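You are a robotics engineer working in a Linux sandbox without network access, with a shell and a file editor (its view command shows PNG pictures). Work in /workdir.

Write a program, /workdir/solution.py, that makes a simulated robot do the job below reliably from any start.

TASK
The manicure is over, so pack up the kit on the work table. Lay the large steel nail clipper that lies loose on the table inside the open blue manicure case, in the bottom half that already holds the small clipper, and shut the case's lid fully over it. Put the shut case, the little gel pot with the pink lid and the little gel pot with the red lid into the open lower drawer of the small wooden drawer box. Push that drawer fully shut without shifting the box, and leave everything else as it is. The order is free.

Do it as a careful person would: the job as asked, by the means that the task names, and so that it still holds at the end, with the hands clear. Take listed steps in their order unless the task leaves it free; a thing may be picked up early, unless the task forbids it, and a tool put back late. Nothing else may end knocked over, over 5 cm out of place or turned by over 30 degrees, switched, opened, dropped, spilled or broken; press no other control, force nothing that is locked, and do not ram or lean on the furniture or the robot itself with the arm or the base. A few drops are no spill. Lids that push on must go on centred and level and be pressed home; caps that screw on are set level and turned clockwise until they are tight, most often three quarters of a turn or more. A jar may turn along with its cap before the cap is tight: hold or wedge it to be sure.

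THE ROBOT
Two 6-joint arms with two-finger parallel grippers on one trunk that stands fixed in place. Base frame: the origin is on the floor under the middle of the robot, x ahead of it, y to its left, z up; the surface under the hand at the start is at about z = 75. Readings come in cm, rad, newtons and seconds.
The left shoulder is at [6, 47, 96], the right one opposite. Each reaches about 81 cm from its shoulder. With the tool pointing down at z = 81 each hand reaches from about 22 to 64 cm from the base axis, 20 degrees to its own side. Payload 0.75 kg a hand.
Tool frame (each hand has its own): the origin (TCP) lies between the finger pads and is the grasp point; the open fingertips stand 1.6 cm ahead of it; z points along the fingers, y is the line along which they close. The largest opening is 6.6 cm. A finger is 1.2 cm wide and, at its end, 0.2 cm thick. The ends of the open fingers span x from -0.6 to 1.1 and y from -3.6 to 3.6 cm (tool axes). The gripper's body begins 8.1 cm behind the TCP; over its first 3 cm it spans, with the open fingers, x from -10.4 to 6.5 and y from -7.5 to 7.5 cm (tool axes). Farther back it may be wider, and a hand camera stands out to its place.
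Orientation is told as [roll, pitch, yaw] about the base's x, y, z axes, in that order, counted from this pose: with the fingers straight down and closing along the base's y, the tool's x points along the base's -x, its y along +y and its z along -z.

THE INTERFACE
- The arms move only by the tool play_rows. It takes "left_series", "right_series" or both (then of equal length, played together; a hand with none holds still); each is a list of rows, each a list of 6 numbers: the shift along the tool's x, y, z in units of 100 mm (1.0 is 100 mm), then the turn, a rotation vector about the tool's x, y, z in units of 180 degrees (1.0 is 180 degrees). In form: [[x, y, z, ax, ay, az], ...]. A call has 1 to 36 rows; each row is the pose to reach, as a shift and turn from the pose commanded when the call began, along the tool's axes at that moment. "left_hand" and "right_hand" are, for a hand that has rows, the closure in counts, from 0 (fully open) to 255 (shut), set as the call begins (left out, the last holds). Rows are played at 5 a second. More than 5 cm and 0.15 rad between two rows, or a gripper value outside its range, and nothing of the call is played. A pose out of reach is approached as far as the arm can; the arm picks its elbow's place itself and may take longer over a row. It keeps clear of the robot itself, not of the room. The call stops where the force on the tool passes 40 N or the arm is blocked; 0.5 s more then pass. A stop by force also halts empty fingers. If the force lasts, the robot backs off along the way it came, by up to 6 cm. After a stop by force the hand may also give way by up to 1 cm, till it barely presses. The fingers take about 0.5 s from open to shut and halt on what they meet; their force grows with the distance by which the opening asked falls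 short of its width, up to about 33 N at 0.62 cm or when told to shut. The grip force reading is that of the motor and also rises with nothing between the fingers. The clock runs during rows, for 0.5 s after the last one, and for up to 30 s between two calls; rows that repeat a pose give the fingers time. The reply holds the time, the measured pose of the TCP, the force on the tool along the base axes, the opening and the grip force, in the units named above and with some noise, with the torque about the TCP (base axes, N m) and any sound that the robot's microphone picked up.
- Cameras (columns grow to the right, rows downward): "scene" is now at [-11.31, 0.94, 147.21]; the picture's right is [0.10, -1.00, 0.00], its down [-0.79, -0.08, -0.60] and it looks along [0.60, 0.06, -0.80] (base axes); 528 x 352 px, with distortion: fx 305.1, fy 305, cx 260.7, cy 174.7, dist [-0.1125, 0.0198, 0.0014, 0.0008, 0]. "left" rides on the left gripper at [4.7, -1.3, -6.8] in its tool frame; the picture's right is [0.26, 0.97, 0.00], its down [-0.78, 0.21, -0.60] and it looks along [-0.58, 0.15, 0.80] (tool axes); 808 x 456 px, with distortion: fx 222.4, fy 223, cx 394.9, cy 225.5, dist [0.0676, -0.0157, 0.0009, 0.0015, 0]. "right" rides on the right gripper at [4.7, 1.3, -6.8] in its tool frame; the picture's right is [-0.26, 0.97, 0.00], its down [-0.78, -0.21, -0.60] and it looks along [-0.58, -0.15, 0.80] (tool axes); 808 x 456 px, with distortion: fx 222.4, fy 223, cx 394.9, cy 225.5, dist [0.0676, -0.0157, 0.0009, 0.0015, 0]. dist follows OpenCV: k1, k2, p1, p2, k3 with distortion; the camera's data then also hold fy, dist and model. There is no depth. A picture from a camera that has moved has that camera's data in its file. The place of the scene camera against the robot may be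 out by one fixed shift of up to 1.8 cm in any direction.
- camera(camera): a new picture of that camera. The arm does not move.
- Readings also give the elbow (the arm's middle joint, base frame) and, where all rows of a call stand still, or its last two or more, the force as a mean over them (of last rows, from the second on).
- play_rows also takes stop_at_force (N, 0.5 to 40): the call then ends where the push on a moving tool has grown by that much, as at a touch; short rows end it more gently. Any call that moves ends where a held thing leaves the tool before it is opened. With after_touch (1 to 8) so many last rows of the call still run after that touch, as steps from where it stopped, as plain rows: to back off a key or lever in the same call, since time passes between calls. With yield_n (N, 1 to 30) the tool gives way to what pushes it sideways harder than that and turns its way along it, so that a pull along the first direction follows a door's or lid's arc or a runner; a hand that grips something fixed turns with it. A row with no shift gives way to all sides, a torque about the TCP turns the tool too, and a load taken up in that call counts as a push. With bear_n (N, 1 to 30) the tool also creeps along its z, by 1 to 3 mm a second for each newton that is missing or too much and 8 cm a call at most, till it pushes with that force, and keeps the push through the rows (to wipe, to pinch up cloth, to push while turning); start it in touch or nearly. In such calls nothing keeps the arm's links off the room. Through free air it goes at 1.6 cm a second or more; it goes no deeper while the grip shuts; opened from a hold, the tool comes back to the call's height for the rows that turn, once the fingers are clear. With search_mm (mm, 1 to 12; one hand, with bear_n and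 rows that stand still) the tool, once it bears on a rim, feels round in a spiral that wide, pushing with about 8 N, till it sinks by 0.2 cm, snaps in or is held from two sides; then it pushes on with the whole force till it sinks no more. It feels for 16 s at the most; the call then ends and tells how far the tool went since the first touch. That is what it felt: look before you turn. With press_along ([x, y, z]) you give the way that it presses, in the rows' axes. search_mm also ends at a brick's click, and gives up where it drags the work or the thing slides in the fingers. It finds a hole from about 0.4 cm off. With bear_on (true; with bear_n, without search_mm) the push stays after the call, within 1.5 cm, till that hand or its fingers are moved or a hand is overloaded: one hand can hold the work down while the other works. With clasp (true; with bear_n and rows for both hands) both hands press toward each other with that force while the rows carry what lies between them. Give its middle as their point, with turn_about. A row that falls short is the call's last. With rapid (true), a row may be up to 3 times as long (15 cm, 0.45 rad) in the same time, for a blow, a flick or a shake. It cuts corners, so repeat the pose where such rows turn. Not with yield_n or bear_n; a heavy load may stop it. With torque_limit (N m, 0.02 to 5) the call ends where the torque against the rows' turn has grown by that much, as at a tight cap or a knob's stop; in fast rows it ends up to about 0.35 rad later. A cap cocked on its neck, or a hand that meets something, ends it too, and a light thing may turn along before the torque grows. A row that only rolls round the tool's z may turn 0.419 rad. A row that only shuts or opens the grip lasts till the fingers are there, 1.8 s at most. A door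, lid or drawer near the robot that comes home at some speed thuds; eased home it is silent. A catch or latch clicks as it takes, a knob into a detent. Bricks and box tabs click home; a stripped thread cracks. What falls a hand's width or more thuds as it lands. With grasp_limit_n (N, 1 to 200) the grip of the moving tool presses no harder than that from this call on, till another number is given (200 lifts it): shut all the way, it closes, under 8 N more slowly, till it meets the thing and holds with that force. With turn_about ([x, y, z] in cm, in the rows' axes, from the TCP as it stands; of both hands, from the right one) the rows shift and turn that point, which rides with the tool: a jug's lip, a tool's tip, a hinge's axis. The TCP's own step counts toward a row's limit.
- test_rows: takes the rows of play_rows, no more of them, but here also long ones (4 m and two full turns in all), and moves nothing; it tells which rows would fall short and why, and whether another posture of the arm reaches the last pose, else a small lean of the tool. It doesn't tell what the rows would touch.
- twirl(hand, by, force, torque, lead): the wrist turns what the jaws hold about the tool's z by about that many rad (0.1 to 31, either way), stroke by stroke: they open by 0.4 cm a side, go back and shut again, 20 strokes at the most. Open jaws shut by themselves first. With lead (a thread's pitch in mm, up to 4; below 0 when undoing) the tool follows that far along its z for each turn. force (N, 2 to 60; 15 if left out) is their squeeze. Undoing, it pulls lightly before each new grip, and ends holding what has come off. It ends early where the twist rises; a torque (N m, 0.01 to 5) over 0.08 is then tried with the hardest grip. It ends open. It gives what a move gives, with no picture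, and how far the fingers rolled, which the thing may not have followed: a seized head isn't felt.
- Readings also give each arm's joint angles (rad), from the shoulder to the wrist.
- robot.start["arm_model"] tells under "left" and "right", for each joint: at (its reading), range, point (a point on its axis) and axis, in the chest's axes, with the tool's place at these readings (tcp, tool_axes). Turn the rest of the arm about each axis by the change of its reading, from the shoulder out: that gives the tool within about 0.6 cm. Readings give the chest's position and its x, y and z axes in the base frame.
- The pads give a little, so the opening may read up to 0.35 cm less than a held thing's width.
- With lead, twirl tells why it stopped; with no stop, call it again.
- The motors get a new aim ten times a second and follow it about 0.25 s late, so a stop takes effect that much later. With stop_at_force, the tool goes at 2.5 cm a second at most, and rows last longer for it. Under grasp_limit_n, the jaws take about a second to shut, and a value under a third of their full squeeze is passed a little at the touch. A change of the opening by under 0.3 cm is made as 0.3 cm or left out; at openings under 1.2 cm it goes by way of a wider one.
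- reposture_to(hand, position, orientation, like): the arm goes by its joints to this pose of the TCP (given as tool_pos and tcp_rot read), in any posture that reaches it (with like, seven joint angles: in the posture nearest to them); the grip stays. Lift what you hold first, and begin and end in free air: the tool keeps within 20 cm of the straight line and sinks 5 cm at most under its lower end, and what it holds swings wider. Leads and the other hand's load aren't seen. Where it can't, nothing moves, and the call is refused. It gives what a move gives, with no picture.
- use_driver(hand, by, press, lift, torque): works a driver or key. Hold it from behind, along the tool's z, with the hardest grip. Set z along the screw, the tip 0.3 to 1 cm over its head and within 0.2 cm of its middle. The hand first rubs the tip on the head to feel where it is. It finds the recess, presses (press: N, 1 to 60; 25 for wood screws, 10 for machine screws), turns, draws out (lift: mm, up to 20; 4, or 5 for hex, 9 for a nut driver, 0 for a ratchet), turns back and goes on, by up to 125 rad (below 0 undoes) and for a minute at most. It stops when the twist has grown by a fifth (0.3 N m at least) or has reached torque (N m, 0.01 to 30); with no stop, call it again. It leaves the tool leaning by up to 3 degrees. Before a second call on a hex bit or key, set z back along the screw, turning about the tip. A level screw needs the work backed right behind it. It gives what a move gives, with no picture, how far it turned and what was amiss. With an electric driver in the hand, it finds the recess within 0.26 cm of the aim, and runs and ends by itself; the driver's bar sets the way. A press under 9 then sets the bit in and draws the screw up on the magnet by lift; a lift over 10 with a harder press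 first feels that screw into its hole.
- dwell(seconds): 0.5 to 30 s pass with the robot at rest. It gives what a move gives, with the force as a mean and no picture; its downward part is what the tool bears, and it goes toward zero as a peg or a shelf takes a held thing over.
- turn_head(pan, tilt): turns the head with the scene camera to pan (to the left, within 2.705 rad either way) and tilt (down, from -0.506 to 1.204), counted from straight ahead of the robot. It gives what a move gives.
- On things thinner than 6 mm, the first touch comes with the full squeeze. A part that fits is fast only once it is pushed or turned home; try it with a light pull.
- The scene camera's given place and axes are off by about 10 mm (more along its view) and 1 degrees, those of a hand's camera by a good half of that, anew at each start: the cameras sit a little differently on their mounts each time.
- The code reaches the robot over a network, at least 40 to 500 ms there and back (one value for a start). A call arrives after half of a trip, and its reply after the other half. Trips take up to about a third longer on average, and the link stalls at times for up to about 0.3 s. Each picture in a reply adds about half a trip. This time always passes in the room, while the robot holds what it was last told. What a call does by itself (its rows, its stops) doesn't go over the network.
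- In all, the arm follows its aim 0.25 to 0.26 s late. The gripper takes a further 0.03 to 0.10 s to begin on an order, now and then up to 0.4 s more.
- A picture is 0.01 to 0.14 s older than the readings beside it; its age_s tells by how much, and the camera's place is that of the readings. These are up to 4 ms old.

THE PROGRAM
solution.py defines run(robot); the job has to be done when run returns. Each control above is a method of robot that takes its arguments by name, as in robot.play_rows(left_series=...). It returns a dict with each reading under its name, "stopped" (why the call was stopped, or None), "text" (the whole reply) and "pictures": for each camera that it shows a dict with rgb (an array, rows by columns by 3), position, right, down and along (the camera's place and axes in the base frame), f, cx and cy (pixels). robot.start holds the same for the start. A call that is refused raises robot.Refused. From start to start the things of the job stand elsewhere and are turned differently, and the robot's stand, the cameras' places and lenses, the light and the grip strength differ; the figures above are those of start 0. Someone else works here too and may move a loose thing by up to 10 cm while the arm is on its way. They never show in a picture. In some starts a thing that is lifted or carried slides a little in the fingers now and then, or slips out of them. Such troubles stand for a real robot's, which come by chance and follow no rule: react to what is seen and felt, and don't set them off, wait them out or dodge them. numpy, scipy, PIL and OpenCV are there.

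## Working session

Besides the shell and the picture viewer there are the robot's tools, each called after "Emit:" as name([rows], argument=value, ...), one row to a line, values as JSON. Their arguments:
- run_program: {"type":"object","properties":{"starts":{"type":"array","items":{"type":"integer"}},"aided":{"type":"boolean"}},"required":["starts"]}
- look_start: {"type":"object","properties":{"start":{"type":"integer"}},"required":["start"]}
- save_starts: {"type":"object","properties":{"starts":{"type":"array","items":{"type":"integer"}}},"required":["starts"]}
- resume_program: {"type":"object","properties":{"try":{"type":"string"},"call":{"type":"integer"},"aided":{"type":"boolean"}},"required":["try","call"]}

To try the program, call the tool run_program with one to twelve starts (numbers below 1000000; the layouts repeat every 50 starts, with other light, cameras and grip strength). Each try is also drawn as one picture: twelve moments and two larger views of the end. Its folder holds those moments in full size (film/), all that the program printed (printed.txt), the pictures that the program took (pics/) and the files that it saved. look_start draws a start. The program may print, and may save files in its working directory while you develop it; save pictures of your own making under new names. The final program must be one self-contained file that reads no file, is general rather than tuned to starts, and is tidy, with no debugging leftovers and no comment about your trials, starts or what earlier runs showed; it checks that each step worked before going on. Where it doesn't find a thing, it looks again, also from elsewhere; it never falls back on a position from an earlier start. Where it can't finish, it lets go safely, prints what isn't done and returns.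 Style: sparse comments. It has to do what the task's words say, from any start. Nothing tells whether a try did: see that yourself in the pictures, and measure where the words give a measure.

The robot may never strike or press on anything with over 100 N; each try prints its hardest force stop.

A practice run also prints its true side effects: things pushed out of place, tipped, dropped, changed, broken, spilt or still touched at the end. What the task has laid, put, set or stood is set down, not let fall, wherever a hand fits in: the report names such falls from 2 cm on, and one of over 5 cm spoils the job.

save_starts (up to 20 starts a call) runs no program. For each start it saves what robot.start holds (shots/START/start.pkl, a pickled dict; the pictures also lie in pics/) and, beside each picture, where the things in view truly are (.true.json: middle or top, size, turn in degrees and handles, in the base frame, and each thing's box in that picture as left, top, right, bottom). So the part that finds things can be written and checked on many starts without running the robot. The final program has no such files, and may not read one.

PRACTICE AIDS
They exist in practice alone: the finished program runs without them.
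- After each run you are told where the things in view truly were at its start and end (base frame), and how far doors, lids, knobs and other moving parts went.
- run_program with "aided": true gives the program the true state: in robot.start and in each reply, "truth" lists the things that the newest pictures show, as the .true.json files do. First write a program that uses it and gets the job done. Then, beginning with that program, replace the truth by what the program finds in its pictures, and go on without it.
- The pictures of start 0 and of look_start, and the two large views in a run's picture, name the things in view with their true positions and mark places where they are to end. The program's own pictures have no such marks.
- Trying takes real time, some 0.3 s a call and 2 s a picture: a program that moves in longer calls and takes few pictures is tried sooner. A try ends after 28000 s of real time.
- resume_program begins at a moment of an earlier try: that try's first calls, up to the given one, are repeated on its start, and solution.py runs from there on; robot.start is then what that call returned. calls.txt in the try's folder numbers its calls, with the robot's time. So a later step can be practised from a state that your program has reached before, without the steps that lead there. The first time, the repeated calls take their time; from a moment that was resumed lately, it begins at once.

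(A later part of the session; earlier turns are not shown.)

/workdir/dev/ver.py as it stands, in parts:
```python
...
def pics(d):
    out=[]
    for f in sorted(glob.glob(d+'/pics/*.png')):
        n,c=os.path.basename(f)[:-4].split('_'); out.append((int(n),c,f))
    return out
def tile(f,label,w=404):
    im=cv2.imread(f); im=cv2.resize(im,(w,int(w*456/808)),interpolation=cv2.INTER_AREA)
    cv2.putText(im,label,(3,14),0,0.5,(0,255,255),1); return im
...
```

View /workdir/dev/a.png

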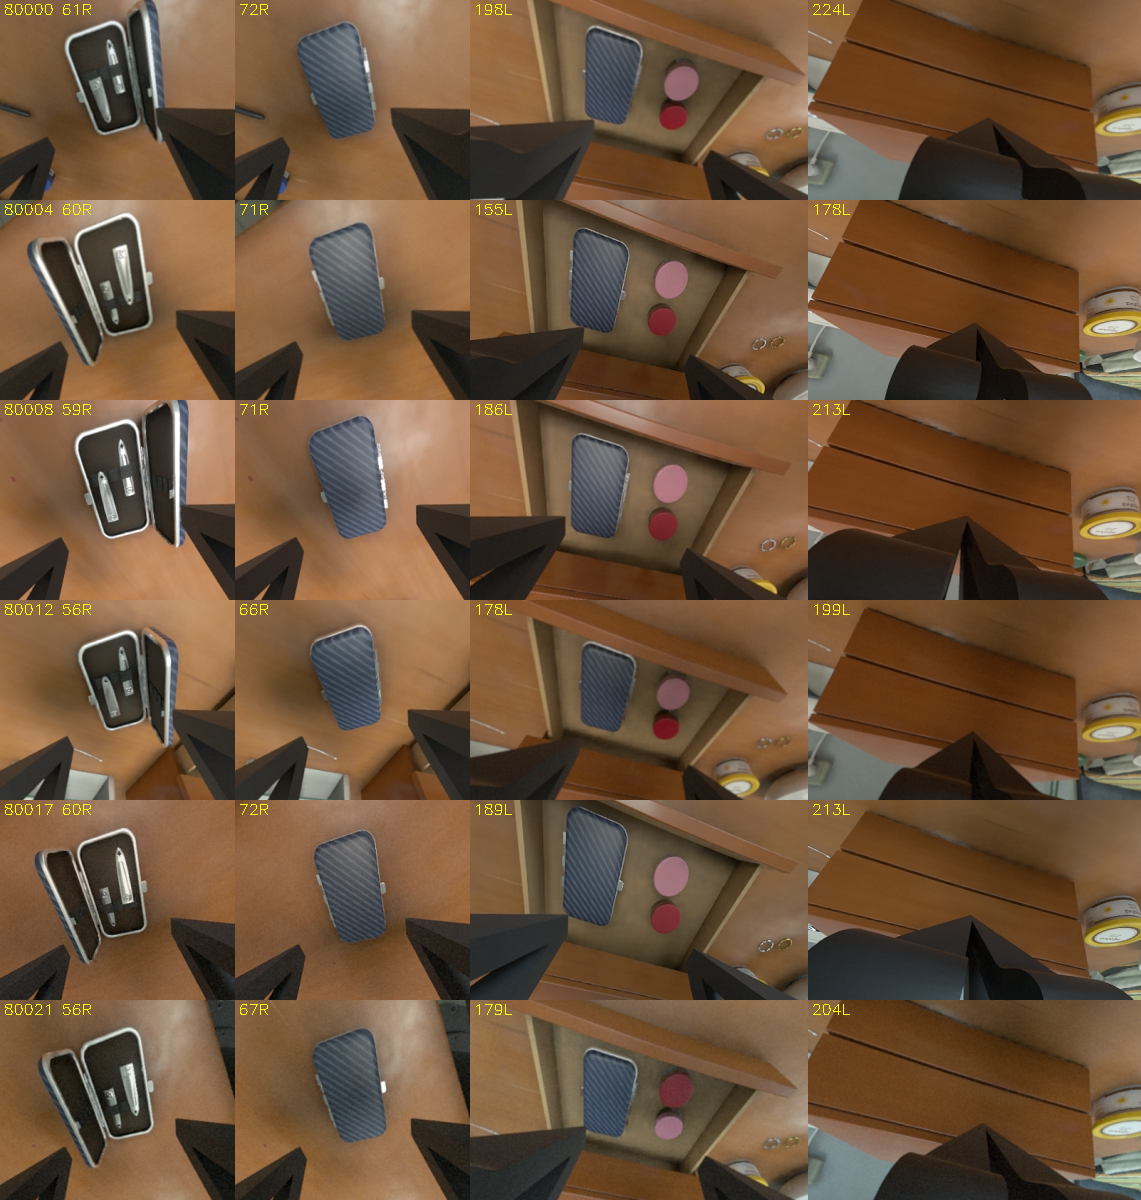

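View /workdir/dev/b.png

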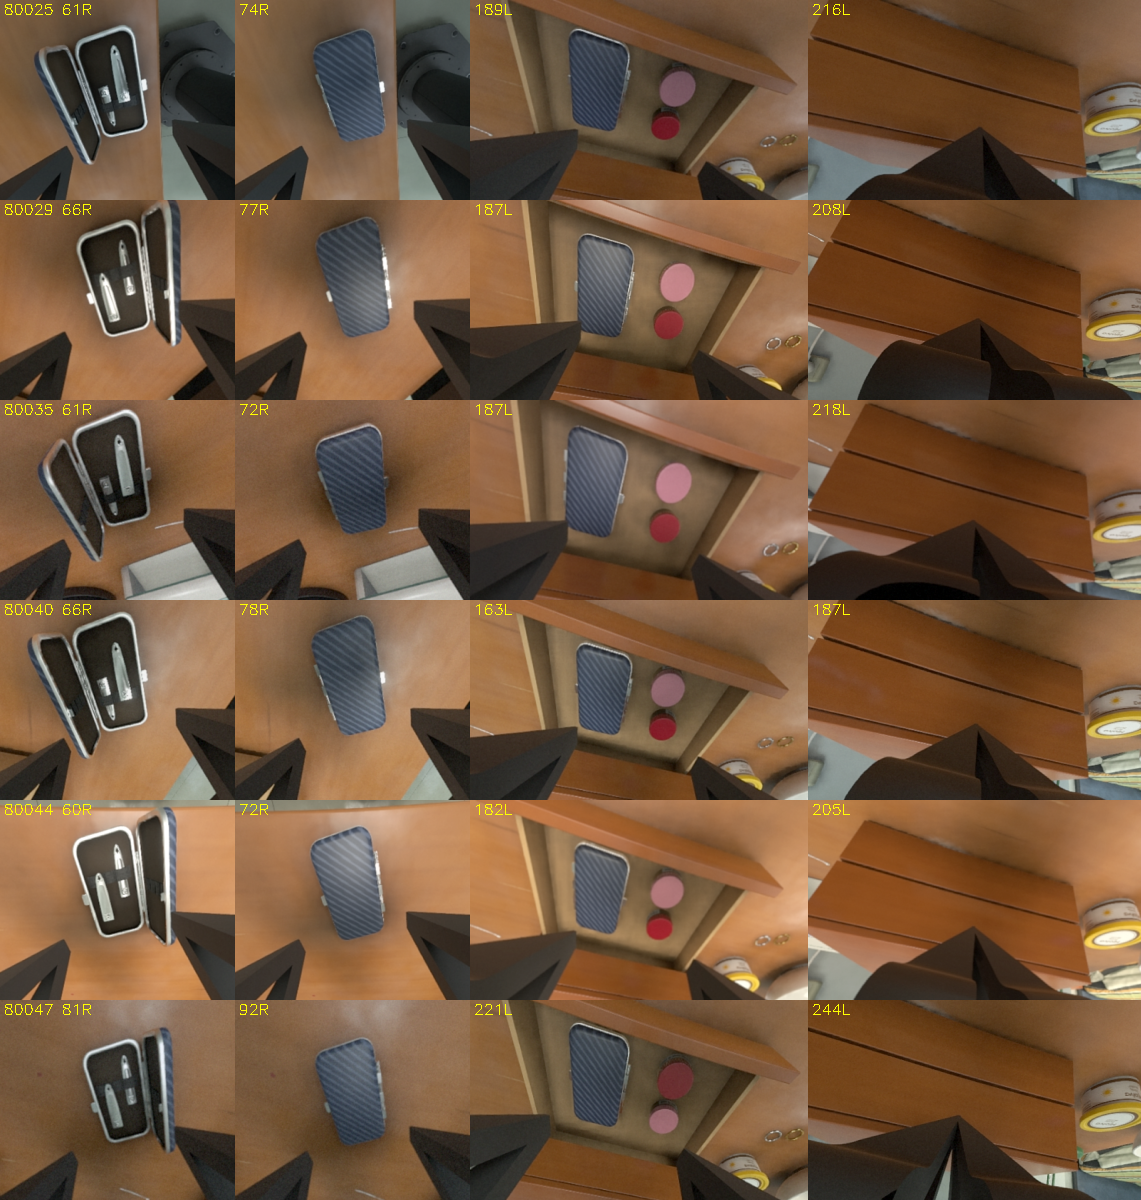

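```bash
cd /workdir/runs; for s in 80047 80000; do echo == $s; ls 047_start$s; cat 047_start$s/printed.txt | head -30; grep -n -i -E "slip|left the|leaves|thud" 047_start$s/calls.txt | cut -c1-300; done; sed -n 1,5p 047_start80047/calls.txt | cut -c1-300; cat ../dev/ver.py
```

```text
== 80047
calls.txt
film
film.png
pics
printed.txt
solution.py
Trying again: the left arm was stopped: stopped in row 7 (left hand): the held thing left the tool; the commanded pose is now the measured one.
== 80000
calls.txt
film
film.png
pics
printed.txt
solution.py
Trying again: the right arm was stopped: stopped in row 9 (right hand): the held thing left the tool; the commanded pose is now the measured one.
1 1.4 s turn_head
2 3.6 s reposture_to
3 4.3 s camera
4 6.6 s reposture_to
5 7.0 s camera
"""Montage of the deciding pictures of unaided runs."""
import sys,glob,re,cv2,numpy as np,os
def pics(d):
    out=[]
    for f in sorted(glob.glob(d+'/pics/*.png')):
        n,c=os.path.basename(f)[:-4].split('_'); out.append((int(n),c,f))
    return out
def tile(f,label,w=404):
    im=cv2.imread(f); im=cv2.resize(im,(w,int(w*456/808)),interpolation=cv2.INTER_AREA)
    cv2.putText(im,label,(3,14),0,0.5,(0,255,255),1); return im
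if __name__=='__main__':
    d=glob.glob(f'/workdir/runs/{sys.argv[1]}')[0]
    P=[p for p in pics(d) if int(sys.argv[2])<=p[0]<=int(sys.argv[3])]
    T=[tile(f,f'{n}{c[0]}') for n,c,f in P]
    while len(T)%4: T.append(T[0]*0)
    cv2.imwrite('/workdir/dev/a.png',np.vstack([np.hstack(T[i:i+4]) for i in range(0,len(T),4)]))
```

```bash
cd /workdir; python3 dev/ver.py 047_start80047 24 66; cp dev/a.png dev/c.png; ls runs/047_start80000/pics | tr '\n' ' '; python3 dev/ver.py 047_start80000 72 135; python3 -c "
import cv2
for f in 'ac':
    im=cv2.imread(f'dev/{f}.png'); print(im.shape)
"
```

```text
000_left.json 000_left.png 000_right.json 000_right.png 000_scene.json 000_scene.png 003_left.json 003_left.png 006_right.json 006_right.png 008_right.json 008_right.png 011_scene.json 011_scene.png 012_scene.json 012_scene.png 014_left.json 014_left.png 018_right.json 018_right.png 021_right.json 021_right.png 023_right.json 023_right.png 044_right.json 044_right.png 061_right.json 061_right.png 072_right.json 072_right.png 074_right.json 074_right.png 077_right.json 077_right.png 079_right.json 079_right.png 090_right.json 090_right.png 093_right.json 093_right.png 095_right.json 095_right.png 102_right.json 102_right.png 119_left.json 119_left.png 122_left.json 122_left.png 124_left.json 124_left.png 126_left.json 126_left.png 132_left.json 132_left.png 146_left.json 146_left.png 148_left.json 148_left.png 150_left.json 150_left.png 153_left.json 153_left.png 160_left.json 160_left.png 172_left.json 172_left.png 175_left.json 175_left.png 177_left.json 177_left.png 184_left.json 184_left.png 198_left.json 198_left.png 212_left.json 212_left.png 224_left.json 224_left.png (912, 1616, 3)
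(228, 1616, 3)
```

View /workdir/dev/a.png

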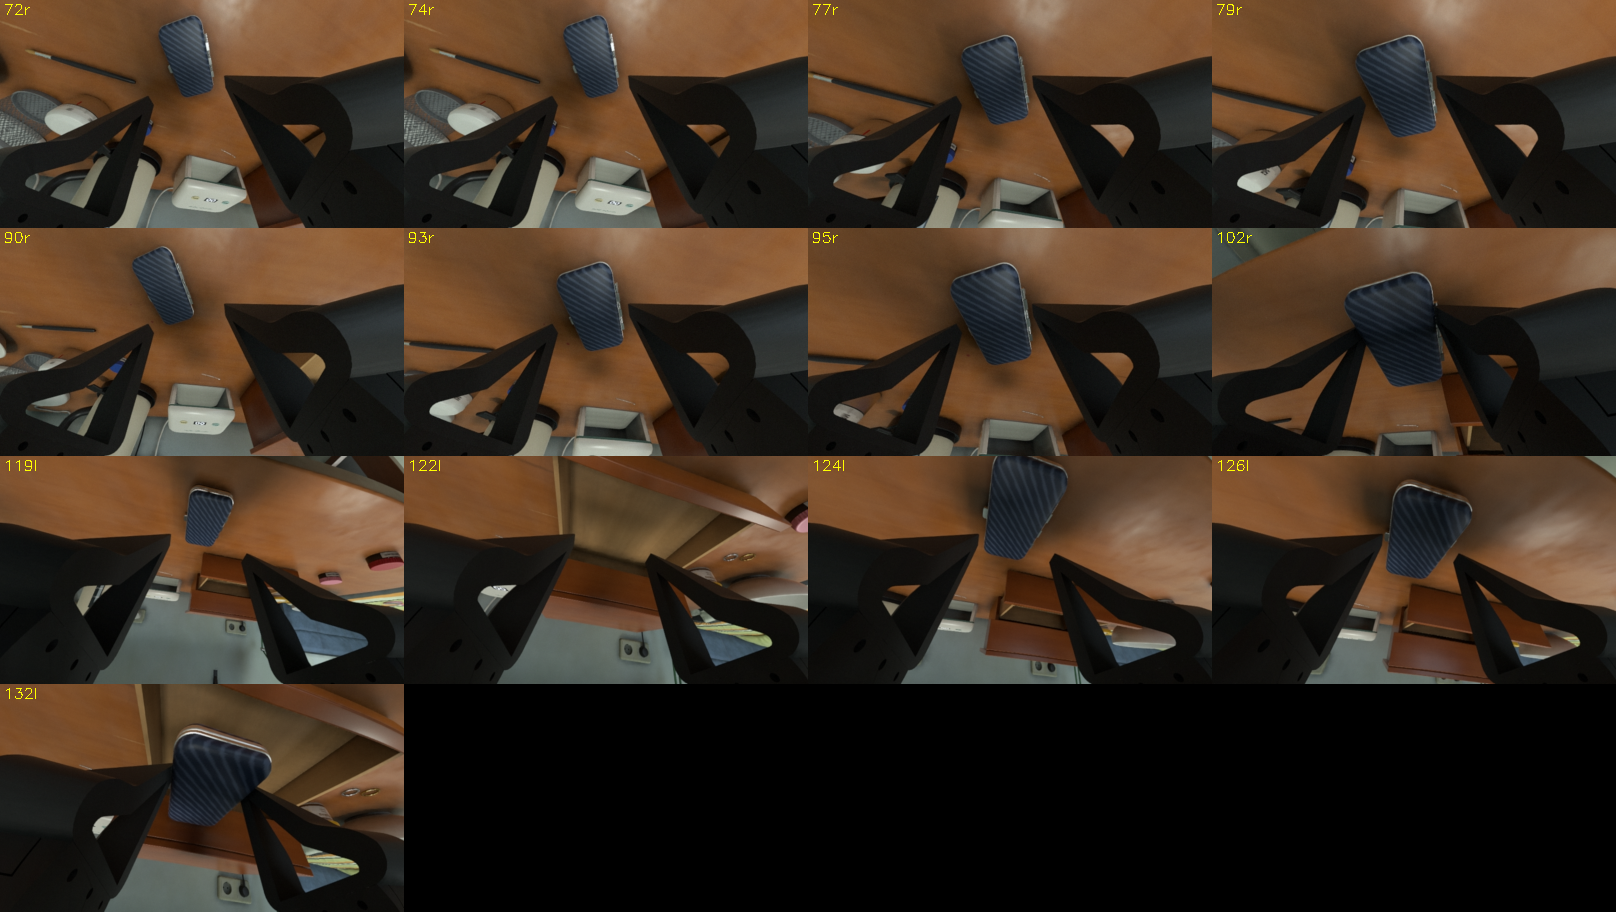

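View /workdir/dev/c.png

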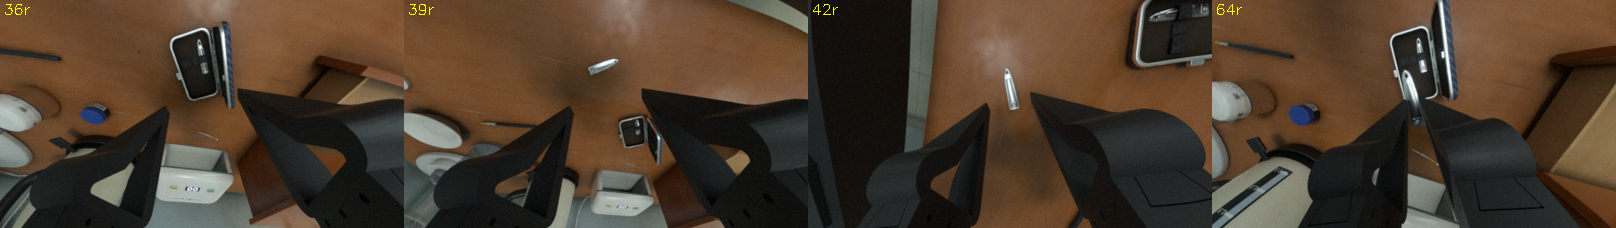

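```bash
cd /workdir; ls runs/047_start80047/pics | grep png | tr '\n' ' '; sed -n 18,70p runs/047_start80047/calls.txt | tr '\n' ';'
```

```text
000_left.png 000_right.png 000_scene.png 003_left.png 006_right.png 007_scene.png 008_scene.png 010_left.png 014_right.png 017_scene.png 019_right.png 022_right.png 036_right.png 039_right.png 042_right.png 064_right.png 081_right.png 092_right.png 095_right.png 097_right.png 099_right.png 106_right.png 122_left.png 125_left.png 127_left.png 129_left.png 135_left.png 149_left.png 152_left.png 154_left.png 157_left.png 165_left.png 167_left.png 169_left.png 171_left.png 174_left.png 180_left.png 194_left.png 196_left.png 198_left.png 200_left.png 203_left.png 209_left.png 221_left.png 232_left.png 244_left.png 18 36.0 s camera;19 38.4 s play_rows;20 40.1 s play_rows;21 42.3 s play_rows;22 46.0 s play_rows;23 47.1 s play_rows;24 48.4 s play_rows;25 49.6 s play_rows;26 51.7 s play_rows;27 53.7 s play_rows;28 55.5 s play_rows;29 55.9 s camera;30 59.7 s play_rows;31 60.2 s camera;32 66.1 s play_rows;33 66.5 s camera;34 68.8 s play_rows;35 70.1 s play_rows;36 71.3 s play_rows;37 72.5 s play_rows;38 73.6 s play_rows;39 74.9 s play_rows;40 76.8 s play_rows;41 78.3 s play_rows;42 79.6 s play_rows;43 80.8 s play_rows;44 81.9 s play_rows;45 83.6 s play_rows;46 84.7 s play_rows;47 86.7 s play_rows;48 90.3 s play_rows;49 95.4 s play_rows;50 95.8 s camera;51 99.1 s play_rows;52 100.2 s play_rows;53 101.5 s play_rows;54 102.7 s play_rows;55 103.9 s play_rows;56 105.0 s play_rows;57 106.3 s play_rows;58 107.6 s play_rows;59 109.7 s play_rows;60 111.2 s play_rows;61 113.1 s play_rows;62 114.4 s play_rows;63 116.8 s play_rows;64 117.3 s camera;65 120.0 s play_rows;66 121.8 s play_rows;67 127.1 s play_rows;68 128.5 s play_rows;69 129.9 s play_rows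;70 131.4 s play_rows;
```

```bash
cd /workdir; python3 - <<'E'
import sys; sys.path.insert(0,'dev')
from ver import pics,tile
import numpy as np,cv2
P=pics('runs/047_start80047')
sel=[p for p in P if p[0] in (0,6,14,19,22,36,39,42,149,152,154,157,165,167,171,174) and p[1]!='scene' and not (p[0]==0 and p[1]=='left')]
T=[tile(f,f'{n}{c[0]}') for n,c,f in sel]
while len(T)%4: T.append(T[0]*0)
cv2.imwrite('dev/a.png',np.vstack([np.hstack(T[i:i+4]) for i in range(0,len(T),4)]))
S=[cv2.imread(f) for n,c,f in P if c=='scene']
cv2.imwrite('dev/b.png',np.vstack([np.hstack(S[:2]),np.hstack(S[2:4])]))
E
sed -n 1,33p runs/047_start80047/calls.txt | tr '\n' ';'; grep -n "^def \|^class \|    def " solution.py | sed -n 1,200p | tr '\n' ';' | cut -c1-6000
```

```text
1 1.4 s turn_head;2 3.6 s reposture_to;3 4.3 s camera;4 6.6 s reposture_to;5 7.0 s camera;6 7.8 s camera;7 9.2 s camera;8 13.1 s play_rows;9 13.5 s camera;10 19.7 s play_rows;11 23.1 s play_rows;12 23.4 s camera;13 27.7 s play_rows;14 28.2 s camera;15 30.8 s play_rows;16 31.2 s camera;17 35.5 s play_rows;18 36.0 s camera;19 38.4 s play_rows;20 40.1 s play_rows;21 42.3 s play_rows;22 46.0 s play_rows;23 47.1 s play_rows;24 48.4 s play_rows;25 49.6 s play_rows;26 51.7 s play_rows;27 53.7 s play_rows;28 55.5 s play_rows;29 55.9 s camera;30 59.7 s play_rows;31 60.2 s camera;32 66.1 s play_rows;33 66.5 s camera;27:class Trouble(Exception):;31:class Lost(Trouble):;35:class Stopped(Trouble):;39:def rot_x(a):;44:def rot_y(a):;49:def rot_z(a):;54:def rot_vec(w):;58:def vec_of(R):;62:def wrap(a, period=2 * np.pi):;66:def unit(v):;70:def at(xy, z):;74:def heading(a):;78:def pointing(yaw, tilt=0.0, lean=0.0):;83:def raised(pose, dz):;87:def excess(value, limit, scale):;91:def steep(fault):;95:def least(options):;100:def grid(*axes):;105:class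 Solid:;111:    def gap(self, points):;116:    def hides(self, points, eye):;120:def behind_blocks(points, eye, blocks):;129:def hand_points(opening, sign):;142:class Load:;149:    def points(self):;154:class Arm:;160:    def __init__(self, robot, side):;171:    def forward(self, q):;178:    def inverse(self, p, R):;188:    def strain(self, pose):;196:    def bearing(self, p):;199:    def read_tcp(self):;203:    def lean(self, p):;206:    def pose(self):;211:    def joints_for(self, pose):;215:    def opening(self):;218:    def holds(self):;221:    def play(self, tcps, opening=None):;244:    def line(self, start, goal, step):;256:    def follow(self, poses, step=3.0, opening=None, free=True):;282:    def move(self, pose, **options):;285:    def nudge(self, shift):;289:    def miss(self, pose):;295:    def settle(self, pose, within=(0.25, 0.2, 0.5), step=1.5):;305:    def touch_down(self, pose, beyond=1.3):;316:    def hover(self, pose):;323:    def grip(self, opening):;327:    def reposture(self, pose):;335:    def picture(self):;338:    def view(self, picture):;352:    def look(self):;355:    def learn(self, view, fix):;360:    def doubt(self):;364:class View:;367:    def __init__(self, picture):;379:    def shifted(self, turn, shift):;385:    def fixed(self, fix):;388:    def lens(self, x, y):;393:    def project(self, points):;400:    def scale(self, points):;404:    def tip_pose(self):;407:    def shows(self, points, margin=0.0):;425:    def normals(self, points, tangents):;430:    def table_colour(self):;437:def sample(image, uv):;441:def peak(offsets, response):;447:def profile(image, uv, normals, offsets):;451:def find_steps(image, uv, normals, reach, rising=True):;458:def find_ridges(image, uv, normals, widths, reach):;465:def align(pixels, x, start, spread, uv,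 normals, offset, weight, noise):;469:    def misfit(x):;472:    def loss(z):;481:def polyline(corners, spacing, trim=0.0):;491:def nominal_mount(sign):;497:def find_mount(pictures, sign):;517:        def misfit(x):;531:def rounded_outline(half_x, half_y, radius, spacing):;551:class Case:;560:    def axes(self):;563:    def origin(self):;566:    def world(self, points):;569:    def local(self, points):;572:    def on_lid(self, points):;575:    def is_shut(self):;578:    def covers(self, xy):;581:    def place(self, grip):;585:    def solid(self):;589:    def rims(self):;594:    def rims_in_sight(self, eye):;609:def metal_image(view):;613:def fit_open_case(view, guess, metal=None):;629:        def pixels(x):;636:def find_open_case(view, near, radius, lid=UPRIGHT):;663:def refind_open_case(view, guess, radius):;665:    def best():;676:def clipped(view, points):;684:def wood_image(view):;689:def shut_outline(case, eye):;700:def fit_shut_case(view, guess):;706:    def make(x):;721:        def pixels(x):;728:class TopView:;731:    def __init__(self, view, low, high, z, cell):;739:    def kernel(self, size):;742:    def blobs(self, mask, smallest, largest):;746:    def around(self, blob, gap, width):;751:def warmth(rgb):;760:class Clipper:;765:    def solid(self):;769:def find_clippers(view, low, high):;795:def find_dark_patches(view, low, high):;809:def find_shut_case(view, near, radius, floor):;826:def clipper_in_case(view, case):;852:def along_edges(ends):;860:class Drawer:;867:    def world(self, points):;870:    def local(self, points):;873:    def holds(self, xy):;877:    def blocks(self):;886:    def solid(self):;890:    def edges(self):;901:    def front_edges(self):;909:    def pale_border(self, eye):;915:def hue_image(view, rgb=None):;917:    def hue(c):;922:def shifted_onto_pale(view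, drawer, pale, radius):;933:def fit_drawer(view, guess, radius, out_spread):;954:        def pixels(x):;962:def refit_drawer(view, known, radius):;976:def fit_front(view, guess):;982:    def strength(seen, drawer, use, shifts, width):;990:    def refine(x, part, reaches):;1003:            def pixels(x):;1028:def find_drawers(view, low, high):;1047:class Pot:;1056:    def with_lid(cls, xy, lid):;1059:    def axes(self):;1062:    def centre(self):;1065:    def on_rim(self):;1068:    def solid(self):;1071:    def jaw(self):;1075:    def grips(self, tilts):;1079:    def held(self, yaw, tilt):;1084:    def drawn(self, top, eye):;1097:class PotView(TopView):;1100:    def __init__(self, view, low, high, floor):;1109:    def outline(self, mask):;1112:    def plain_discs(self):;1120:def fit_pot(view, xy, floor):;1126:    def parts(pot):;1130:    def matched(pot, reach):;1149:def find_pots(view, low, high, floor=TABLE):;1177:def table_edge(view):;1184:class Room:;1187:    def __init__(self):;1192:    def floor(self, xy):;1195:    def place_drawer(self, drawer):;1202:    def fixtures(self):;1206:    def is_open_ground(self, xy):;1209:    def solids(self, without=()):;1216:    def gap(self, points, solids):;1219:    def fault(self, arm, pose, opening, solids, margin=1.8):;1227:    def route(self, arm, goal, height):;1240:    def travel(self, arm, goal, height=CRUISE, opening=None, without=()):;1254:    def overlook(self, arm, xy, yaw=None, distance=11.0):;1275:class Search:;1278:    def __init__(self, robot, room, arms):;1281:    def park(self, arm):;1285:    def scene(self):;1290:    def wide_views(self, arm):;1300:    def closely(self, arm, name, known, hints, sight):;1304:        def visits(guess):;1328:    def case_hints(self, view, low, high):;1337:    def sight_case(self, arm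, view, guess, radius=5.0):;1348:    def case(self, arm):;1352:    def loose_clippers(self, view, low, high):;1359:    def sight_clipper(self, arm, 
```

View /workdir/dev/a.png

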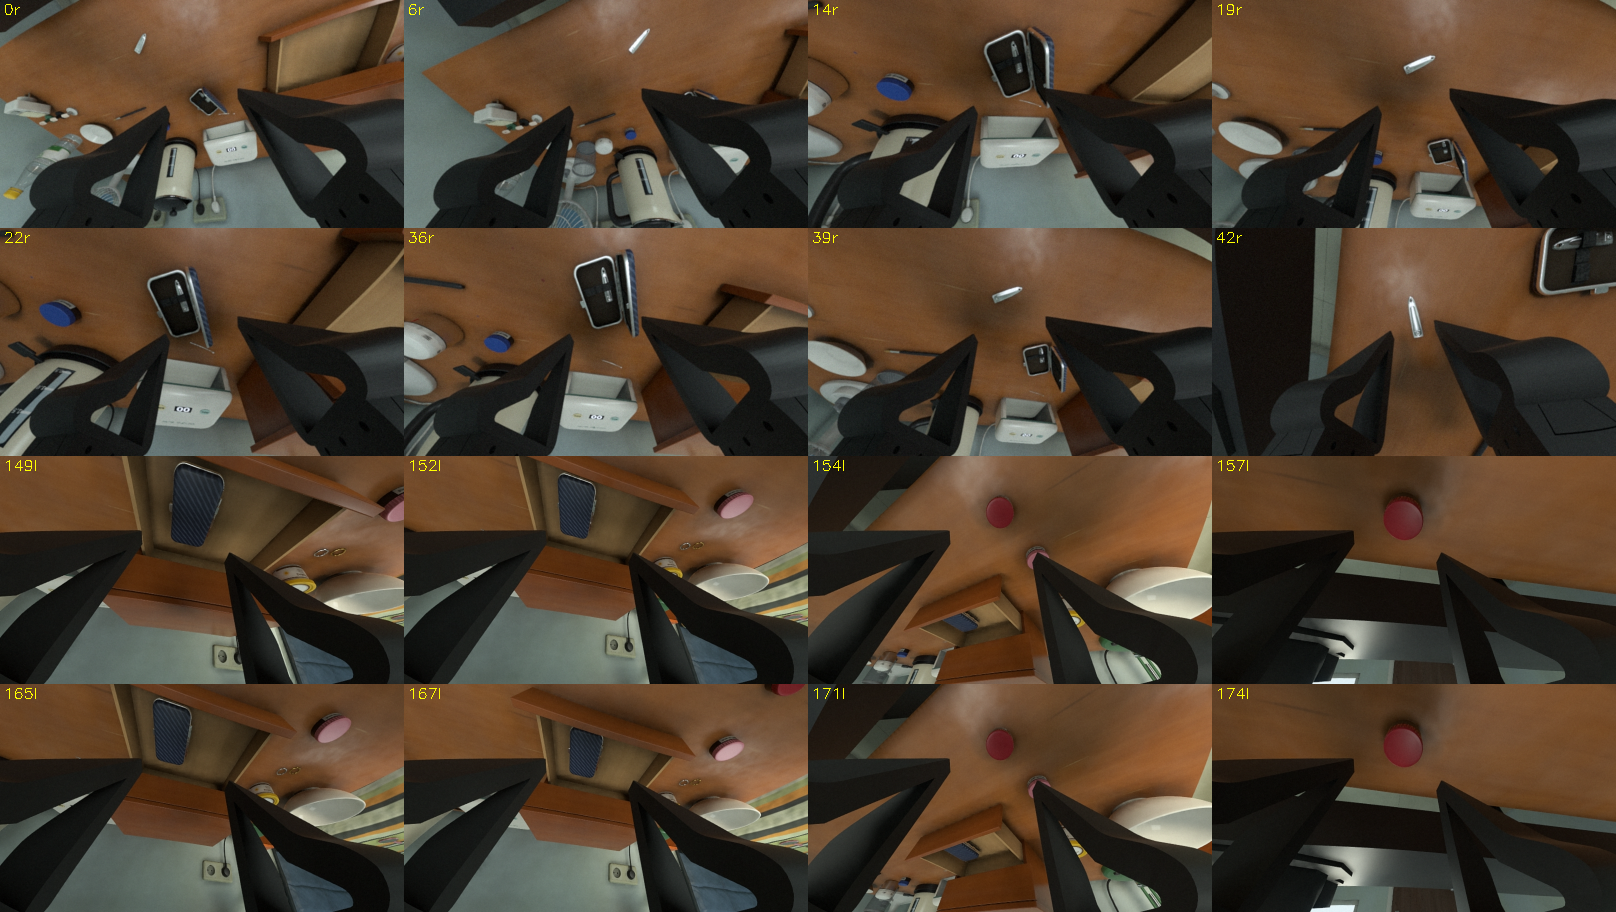

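View /workdir/dev/b.png

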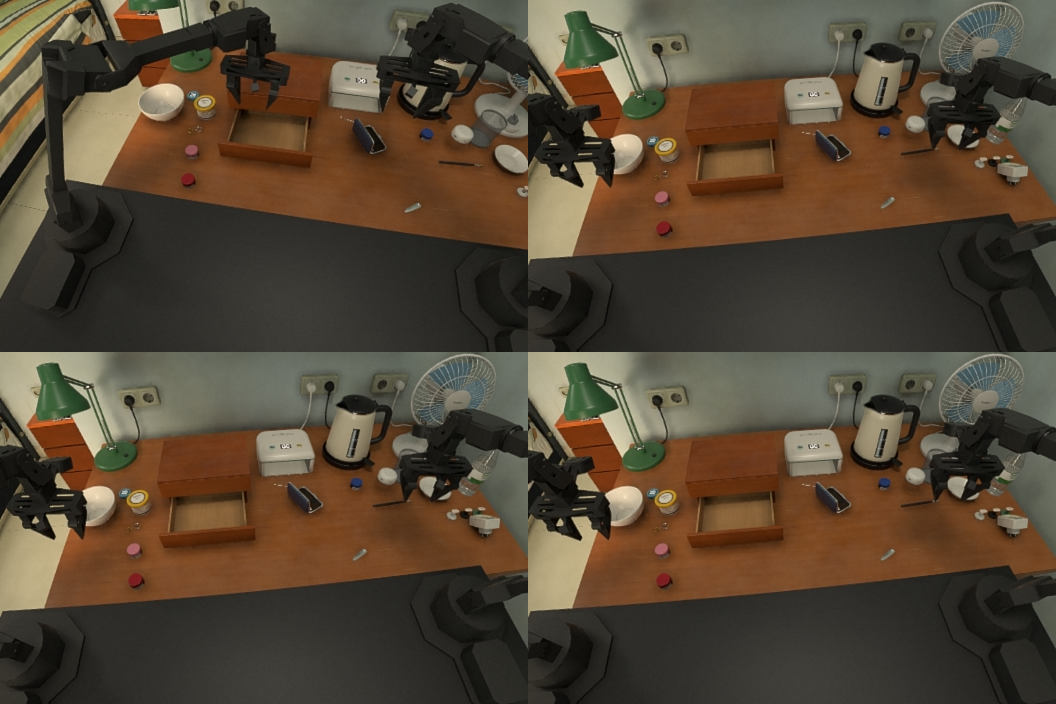

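Emit:
run_program(starts=[90001,90003,90006,90010,90014,90019,90023,90027,90032,90037,90042,90048])

```text
start 90001: the program ran to its end; ended at 329 s after 170 calls; force stops 0; side effects: none; picture: runs/048_start90001/film.png
truly, at the start (base frame, cm): large nail clipper middle [44.0, -33.6, 75.1], turned 159.0 degrees; manicure case middle [43.8, -10.9, 75.7], turned 32.0 degrees; blue manicure case lid middle [41.5, -7.3, 79.1], turned to 92.3 degrees (shut 0.0, open 180.0); inside of the drawer box lower drawer top [44.8, 15.0, 76.6], turned -90.0 degrees; pink gel pot middle [37.0, 37.0, 76.0], turned -90.0 degrees; red gel pot middle [27.0, 35.0, 76.0], turned -90.0 degrees; drawer box lower drawer middle [44.5, 15.0, 77.8], slid to 14.0 (shut 0.0, open 14.5); drawer box upper drawer middle [58.5, 15.0, 84.4], slid to 0.0 (shut 0.0, open 14.5); pink gel pot lid middle [37.0, 37.0, 76.9], turned -90.0 degrees; red gel pot lid middle [27.0, 35.0, 76.9], turned -90.0 degrees; lid middle [54.5, 37.5, 79.8], turned -70.0 degrees; silver ring middle [47.1, 38.1, 75.2], turned -90.0 degrees; small drawer box middle [61.0, 15.0, 82.1], turned -90.0 degrees; blue set small clipper elastic middle [41.8, -10.5, 75.7], slid to 0.24 (shut 0.0, open 0.6); blue set small nail clipper lever middle [42.2, -10.3, 75.8], turned to -0.0 degrees (shut 0.0, open 174.0); blue set small nail clipper jaw middle [42.1, -10.3, 75.7], turned to -0.0 degrees (shut 0.0, open 2.0)
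truly, at the end (base frame, cm): drawer box lower drawer middle [58.4, 15.0, 77.8], slid to 0.04 (shut 0.0, open 14.5); gold ring middle [46.0, 40.7, 75.2], turned -90.0 degrees; gel brush middle [47.3, -45.1, 75.4], turned -86.0 degrees; silver ring middle [47.1, 38.1, 75.2], turned -90.0 degrees; lid middle [54.5, 37.5, 79.8], turned -70.0 degrees; dial middle [56.0, -45.0, 79.8], turned to 0.0 degrees (shut 0.0, open 355.0); practice nail on a white stand middle [40.0, -63.0, 76.6], turned -90.0 degrees; night light switch middle [33.6, -70.0, 81.4], turned to -10.0 degrees (shut -10.0, open 10.0); body butter jar middle [54.5, 37.5, 77.5], turned -70.0 degrees; soak bowl middle [52.5, 51.5, 78.4], turned -90.0 degrees; kitchen timer middle [56.0, -45.0, 76.7], turned -90.0 degrees; night light middle [33.2, -70.0, 77.3], turned -90.0 degrees; blue gel pot lid middle [56.5, -34.9, 76.9], turned -76.0 degrees; blue gel pot middle [56.5, -34.9, 76.0], turned -76.0 degrees; practice nail on a black stand middle [40.0, -68.0, 76.6], turned -90.0 degrees; trinket dish middle [51.0, -61.5, 76.2], turned -90.0 degrees
truly, parts that move: blue manicure case lid turns from 0 (shut) to 180 (open) degrees: 92.3 at the start, 0 to 92.7 on the way, 1 at the end; drawer box lower drawer slides from 0 (shut) to 145 (open) mm: 140 at the start, 0.4 to 140 on the way, 0.4 at the end; drawer box upper drawer slides from 0 (shut) to 145 (open) mm: 0 at the start, 0 to 0 on the way, 0 at the end; blue set small clipper elastic slides from 0 (shut) to 6 (open) mm: 2.4 at the start, 2.4 to 2.4 on the way, 2.4 at the end; blue set small nail clipper lever turns from 0 (shut) to 174 (open) degrees: -0 at the start, -0 to -0 on the way, -0 at the end; blue set small nail clipper jaw turns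 from 0 (shut) to 2 (open) degrees: -0 at the start, -0 to -0 on the way, -0 at the end; blue set spare elastic slides from 0 (shut) to 6 (open) mm: -0 at the start, -0 to -0 on the way, -0 at the end; blue set large clipper elastic slides from 0 (shut) to 6 (open) mm: -0 at the start, -0 to 2 on the way, 2 at the end

start 90003: the program ran to its end; ended at 291 s after 174 calls; force stops 0; side effects: none; picture: runs/048_start90003/film.png
truly, at the start (base frame, cm): large nail clipper middle [33.3, -29.8, 75.1], turned 129.0 degrees; manicure case middle [45.6, -18.0, 75.7], turned 50.0 degrees; blue manicure case lid middle [42.4, -15.3, 79.1], turned to 92.3 degrees (shut 0.0, open 180.0); inside of the drawer box lower drawer top [49.8, 10.0, 76.6], turned -90.0 degrees; pink gel pot middle [42.0, 32.0, 76.0], turned -90.0 degrees; red gel pot middle [32.0, 30.0, 76.0], turned -90.0 degrees; drawer box lower drawer middle [49.5, 10.0, 77.8], slid to 14.0 (shut 0.0, open 14.5); blue set small nail clipper lever middle [43.9, -17.9, 75.8], turned to -0.0 degrees (shut 0.0, open 174.0); blue set small clipper elastic middle [43.6, -18.3, 75.7], slid to 0.24 (shut 0.0, open 0.6); blue set small nail clipper jaw middle [43.9, -18.0, 75.7], turned to -0.0 degrees (shut 0.0, open 2.0); small nail clipper middle [43.6, -18.4, 75.5], turned 50.0 degrees; blue set spare elastic middle [44.6, -19.1, 75.5], slid to -0.0 (shut 0.0, open 0.6); blue set large clipper elastic middle [45.7, -20.0, 75.6], slid to -0.0 (shut 0.0, open 0.6); blue case clasp button middle [48.0, -20.1, 76.2], slid to -0.0 (shut 0.0, open 0.2); blue set large nail clipper lever middle [32.9, -29.3, 75.4], turned to -0.0 degrees (shut 0.0, open 174.0); blue set large nail clipper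 jaw middle [33.0, -29.4, 75.3], turned to -0.0 degrees (shut 0.0, open 2.0)
truly, at the end (base frame, cm): drawer box lower drawer middle [63.5, 10.0, 77.8], slid to 0.0 (shut 0.0, open 14.5); gold ring middle [51.0, 35.7, 75.2], turned -90.0 degrees; gel brush middle [52.3, -50.1, 75.4], turned -86.0 degrees; silver ring middle [52.1, 33.1, 75.2], turned -90.0 degrees; lid middle [59.5, 32.5, 79.8], turned -70.0 degrees; soak bowl middle [57.5, 46.5, 78.4], turned -90.0 degrees; dial middle [61.0, -50.0, 79.8], turned to 0.0 degrees (shut 0.0, open 355.0); practice nail on a white stand middle [45.0, -68.0, 76.6], turned -90.0 degrees; night light switch middle [38.5, -75.0, 81.4], turned to -10.0 degrees (shut -10.0, open 10.0); body butter jar middle [59.5, 32.5, 77.5], turned -70.0 degrees; blue gel pot lid middle [61.5, -39.9, 76.9], turned -76.0 degrees; kitchen timer middle [61.0, -50.0, 76.7], turned -90.0 degrees; blue gel pot middle [61.5, -39.9, 76.0], turned -76.0 degrees; night light middle [38.2, -75.0, 77.3], turned -90.0 degrees; practice nail on a black stand middle [45.0, -73.0, 76.6], turned -90.0 degrees; trinket dish middle [56.0, -66.5, 76.2], turned -90.0 degrees
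truly, parts that move: blue manicure case lid turns from 0 (shut) to 180 (open) degrees: 92.3 at the start, -0 to 92.4 on the way, 1 at the end; drawer box lower drawer slides from 0 (shut) to 145 (open) mm: 140 at the start, 0 to 140 on the way, 0 at the end; blue set small nail clipper lever turns from 0 (shut) to 174 (open) degrees: -0 at the start, -0 to -0 on the way, -0 at the end; blue set small clipper elastic slides from 0 (shut) to 6 (open) mm: 2.4 at the start, 2.4 to 2.4 on the way, 2.4 at the end; blue set small nail clipper jaw turns from 0 (shut) to 2 (open) degrees: -0 at the start, -0 to -0 on the way, -0 at the end; blue set spare elastic slides from 0 (shut) to 6 (open) mm: -0 at the start, -0 to -0 on the way, -0 at the end; blue set large clipper elastic slides from 0 (shut) to 6 (open) mm: -0 at the start, -0 to 2.1 on the way, 2 at the end; blue case clasp button slides from 0 (shut) to 2 (open) mm: -0 at the start, -0 to -0 on the way, -0 at the end

start 90006: the program ran to its end; ended at 360 s after 188 calls; force stops 0; side effects: none; picture: runs/048_start90006/film.png
truly, at the start (base frame, cm): large nail clipper middle [25.7, -26.6, 75.1], turned -35.0 degrees; manicure case middle [41.7, -10.2, 75.7], turned -73.0 degrees; blue manicure case lid middle [45.7, -9.0, 79.1], turned to 92.3 degrees (shut 0.0, open 180.0); inside of the drawer box lower drawer top [44.8, 20.0, 76.6], turned -90.0 degrees; pink gel pot middle [37.0, 42.0, 76.0], turned -90.0 degrees; red gel pot middle [27.0, 40.0, 76.0], turned -90.0 degrees; drawer box lower drawer middle [44.5, 20.0, 77.8], slid to 14.0 (shut 0.0, open 14.5); drawer box upper drawer middle [58.5, 20.0, 84.4], slid to 0.0 (shut 0.0, open 14.5); pink gel pot lid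 middle [37.0, 42.0, 76.9], turned -90.0 degrees; blue set ear pick elastic middle [45.5, -8.9, 79.9], slid to -0.0 (shut 0.0, open 0.6); lid middle [54.5, 42.5, 79.8], turned -70.0 degrees; blue set tweezers elastic middle [45.4, -8.9, 78.8], slid to -0.0 (shut 0.0, open 0.6); blue case clasp button middle [38.6, -11.1, 76.2], slid to -0.0 (shut 0.0, open 0.2); silver ring middle [47.1, 43.1, 75.2], turned -90.0 degrees; red gel pot lid middle [27.0, 40.0, 76.9], turned -90.0 degrees; blue set file elastic middle [45.3, -8.9, 77.5], slid to -0.0 (shut 0.0, open 0.6)
truly, at the end (base frame, cm): drawer box lower drawer middle [58.5, 20.0, 77.8], slid to 0.03 (shut 0.0, open 14.5); night light switch middle [33.6, -65.0, 81.4], turned to -10.0 degrees (shut -10.0, open 10.0); gel brush middle [47.3, -40.1, 75.4], turned -86.0 degrees; practice nail on a white stand middle [40.0, -58.0, 76.6], turned -90.0 degrees; gold ring middle [46.0, 45.7, 75.2], turned -90.0 degrees; silver ring middle [47.1, 43.1, 75.2], turned -90.0 degrees; night light middle [33.2, -65.0, 77.3], turned -90.0 degrees; lid middle [54.5, 42.5, 79.8], turned -70.0 degrees; dial middle [56.0, -40.0, 79.8], turned to 0.0 degrees (shut 0.0, open 355.0); practice nail on a black stand middle [40.0, -63.0, 76.6], turned -90.0 degrees; body butter jar middle [54.5, 42.5, 77.5], turned -70.0 degrees; trinket dish middle [51.0, -56.5, 76.2], turned -90.0 degrees; kitchen timer middle [56.0, -40.0, 76.7], turned -90.0 degrees; lid middle [51.0, -70.0, 96.0], turned -90.0 degrees; practice nail on a green stand middle [40.0, -68.0, 76.6], turned -90.0 degrees; brush pot middle [59.5, -48.5, 79.9], turned -90.0 degrees
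truly, parts that move: blue manicure case lid turns from 0 (shut) to 180 (open) degrees: 92.3 at the start, 0.4 to 93.5 on the way, 1 at the end; drawer box lower drawer slides from 0 (shut) to 145 (open) mm: 140 at the start, 0.3 to 140 on the way, 0.3 at the end; drawer box upper drawer slides from 0 (shut) to 145 (open) mm: 0 at the start, 0 to 0 on the way, 0 at the end; blue set ear pick elastic slides from 0 (shut) to 6 (open) mm: -0 at the start, -0 to -0 on the way, -0 at the end; blue set tweezers elastic slides from 0 (shut) to 6 (open) mm: -0 at the start, -0 to -0 on the way, -0 at the end; blue case clasp button slides from 0 (shut) to 2 (open) mm: -0 at the start, -0 to -0 on the way, -0 at the end; blue set file elastic slides from 0 (shut) to 6 (open) mm: -0 at the start, -0 to -0 on the way, -0 at the end; blue set large clipper elastic slides from 0 (shut) to 6 (open) mm: -0 at the start, -0 to 2.1 on the way, 2 at the end
Trying again: the left arm was stopped: stopped in row 8 (left hand): the held thing left the tool; the commanded pose is now the measured one.

start 90010: the program ran to its end; ended at 349 s after 190 calls; force stops 0; side effects: none; picture: runs/048_start90010/film.png
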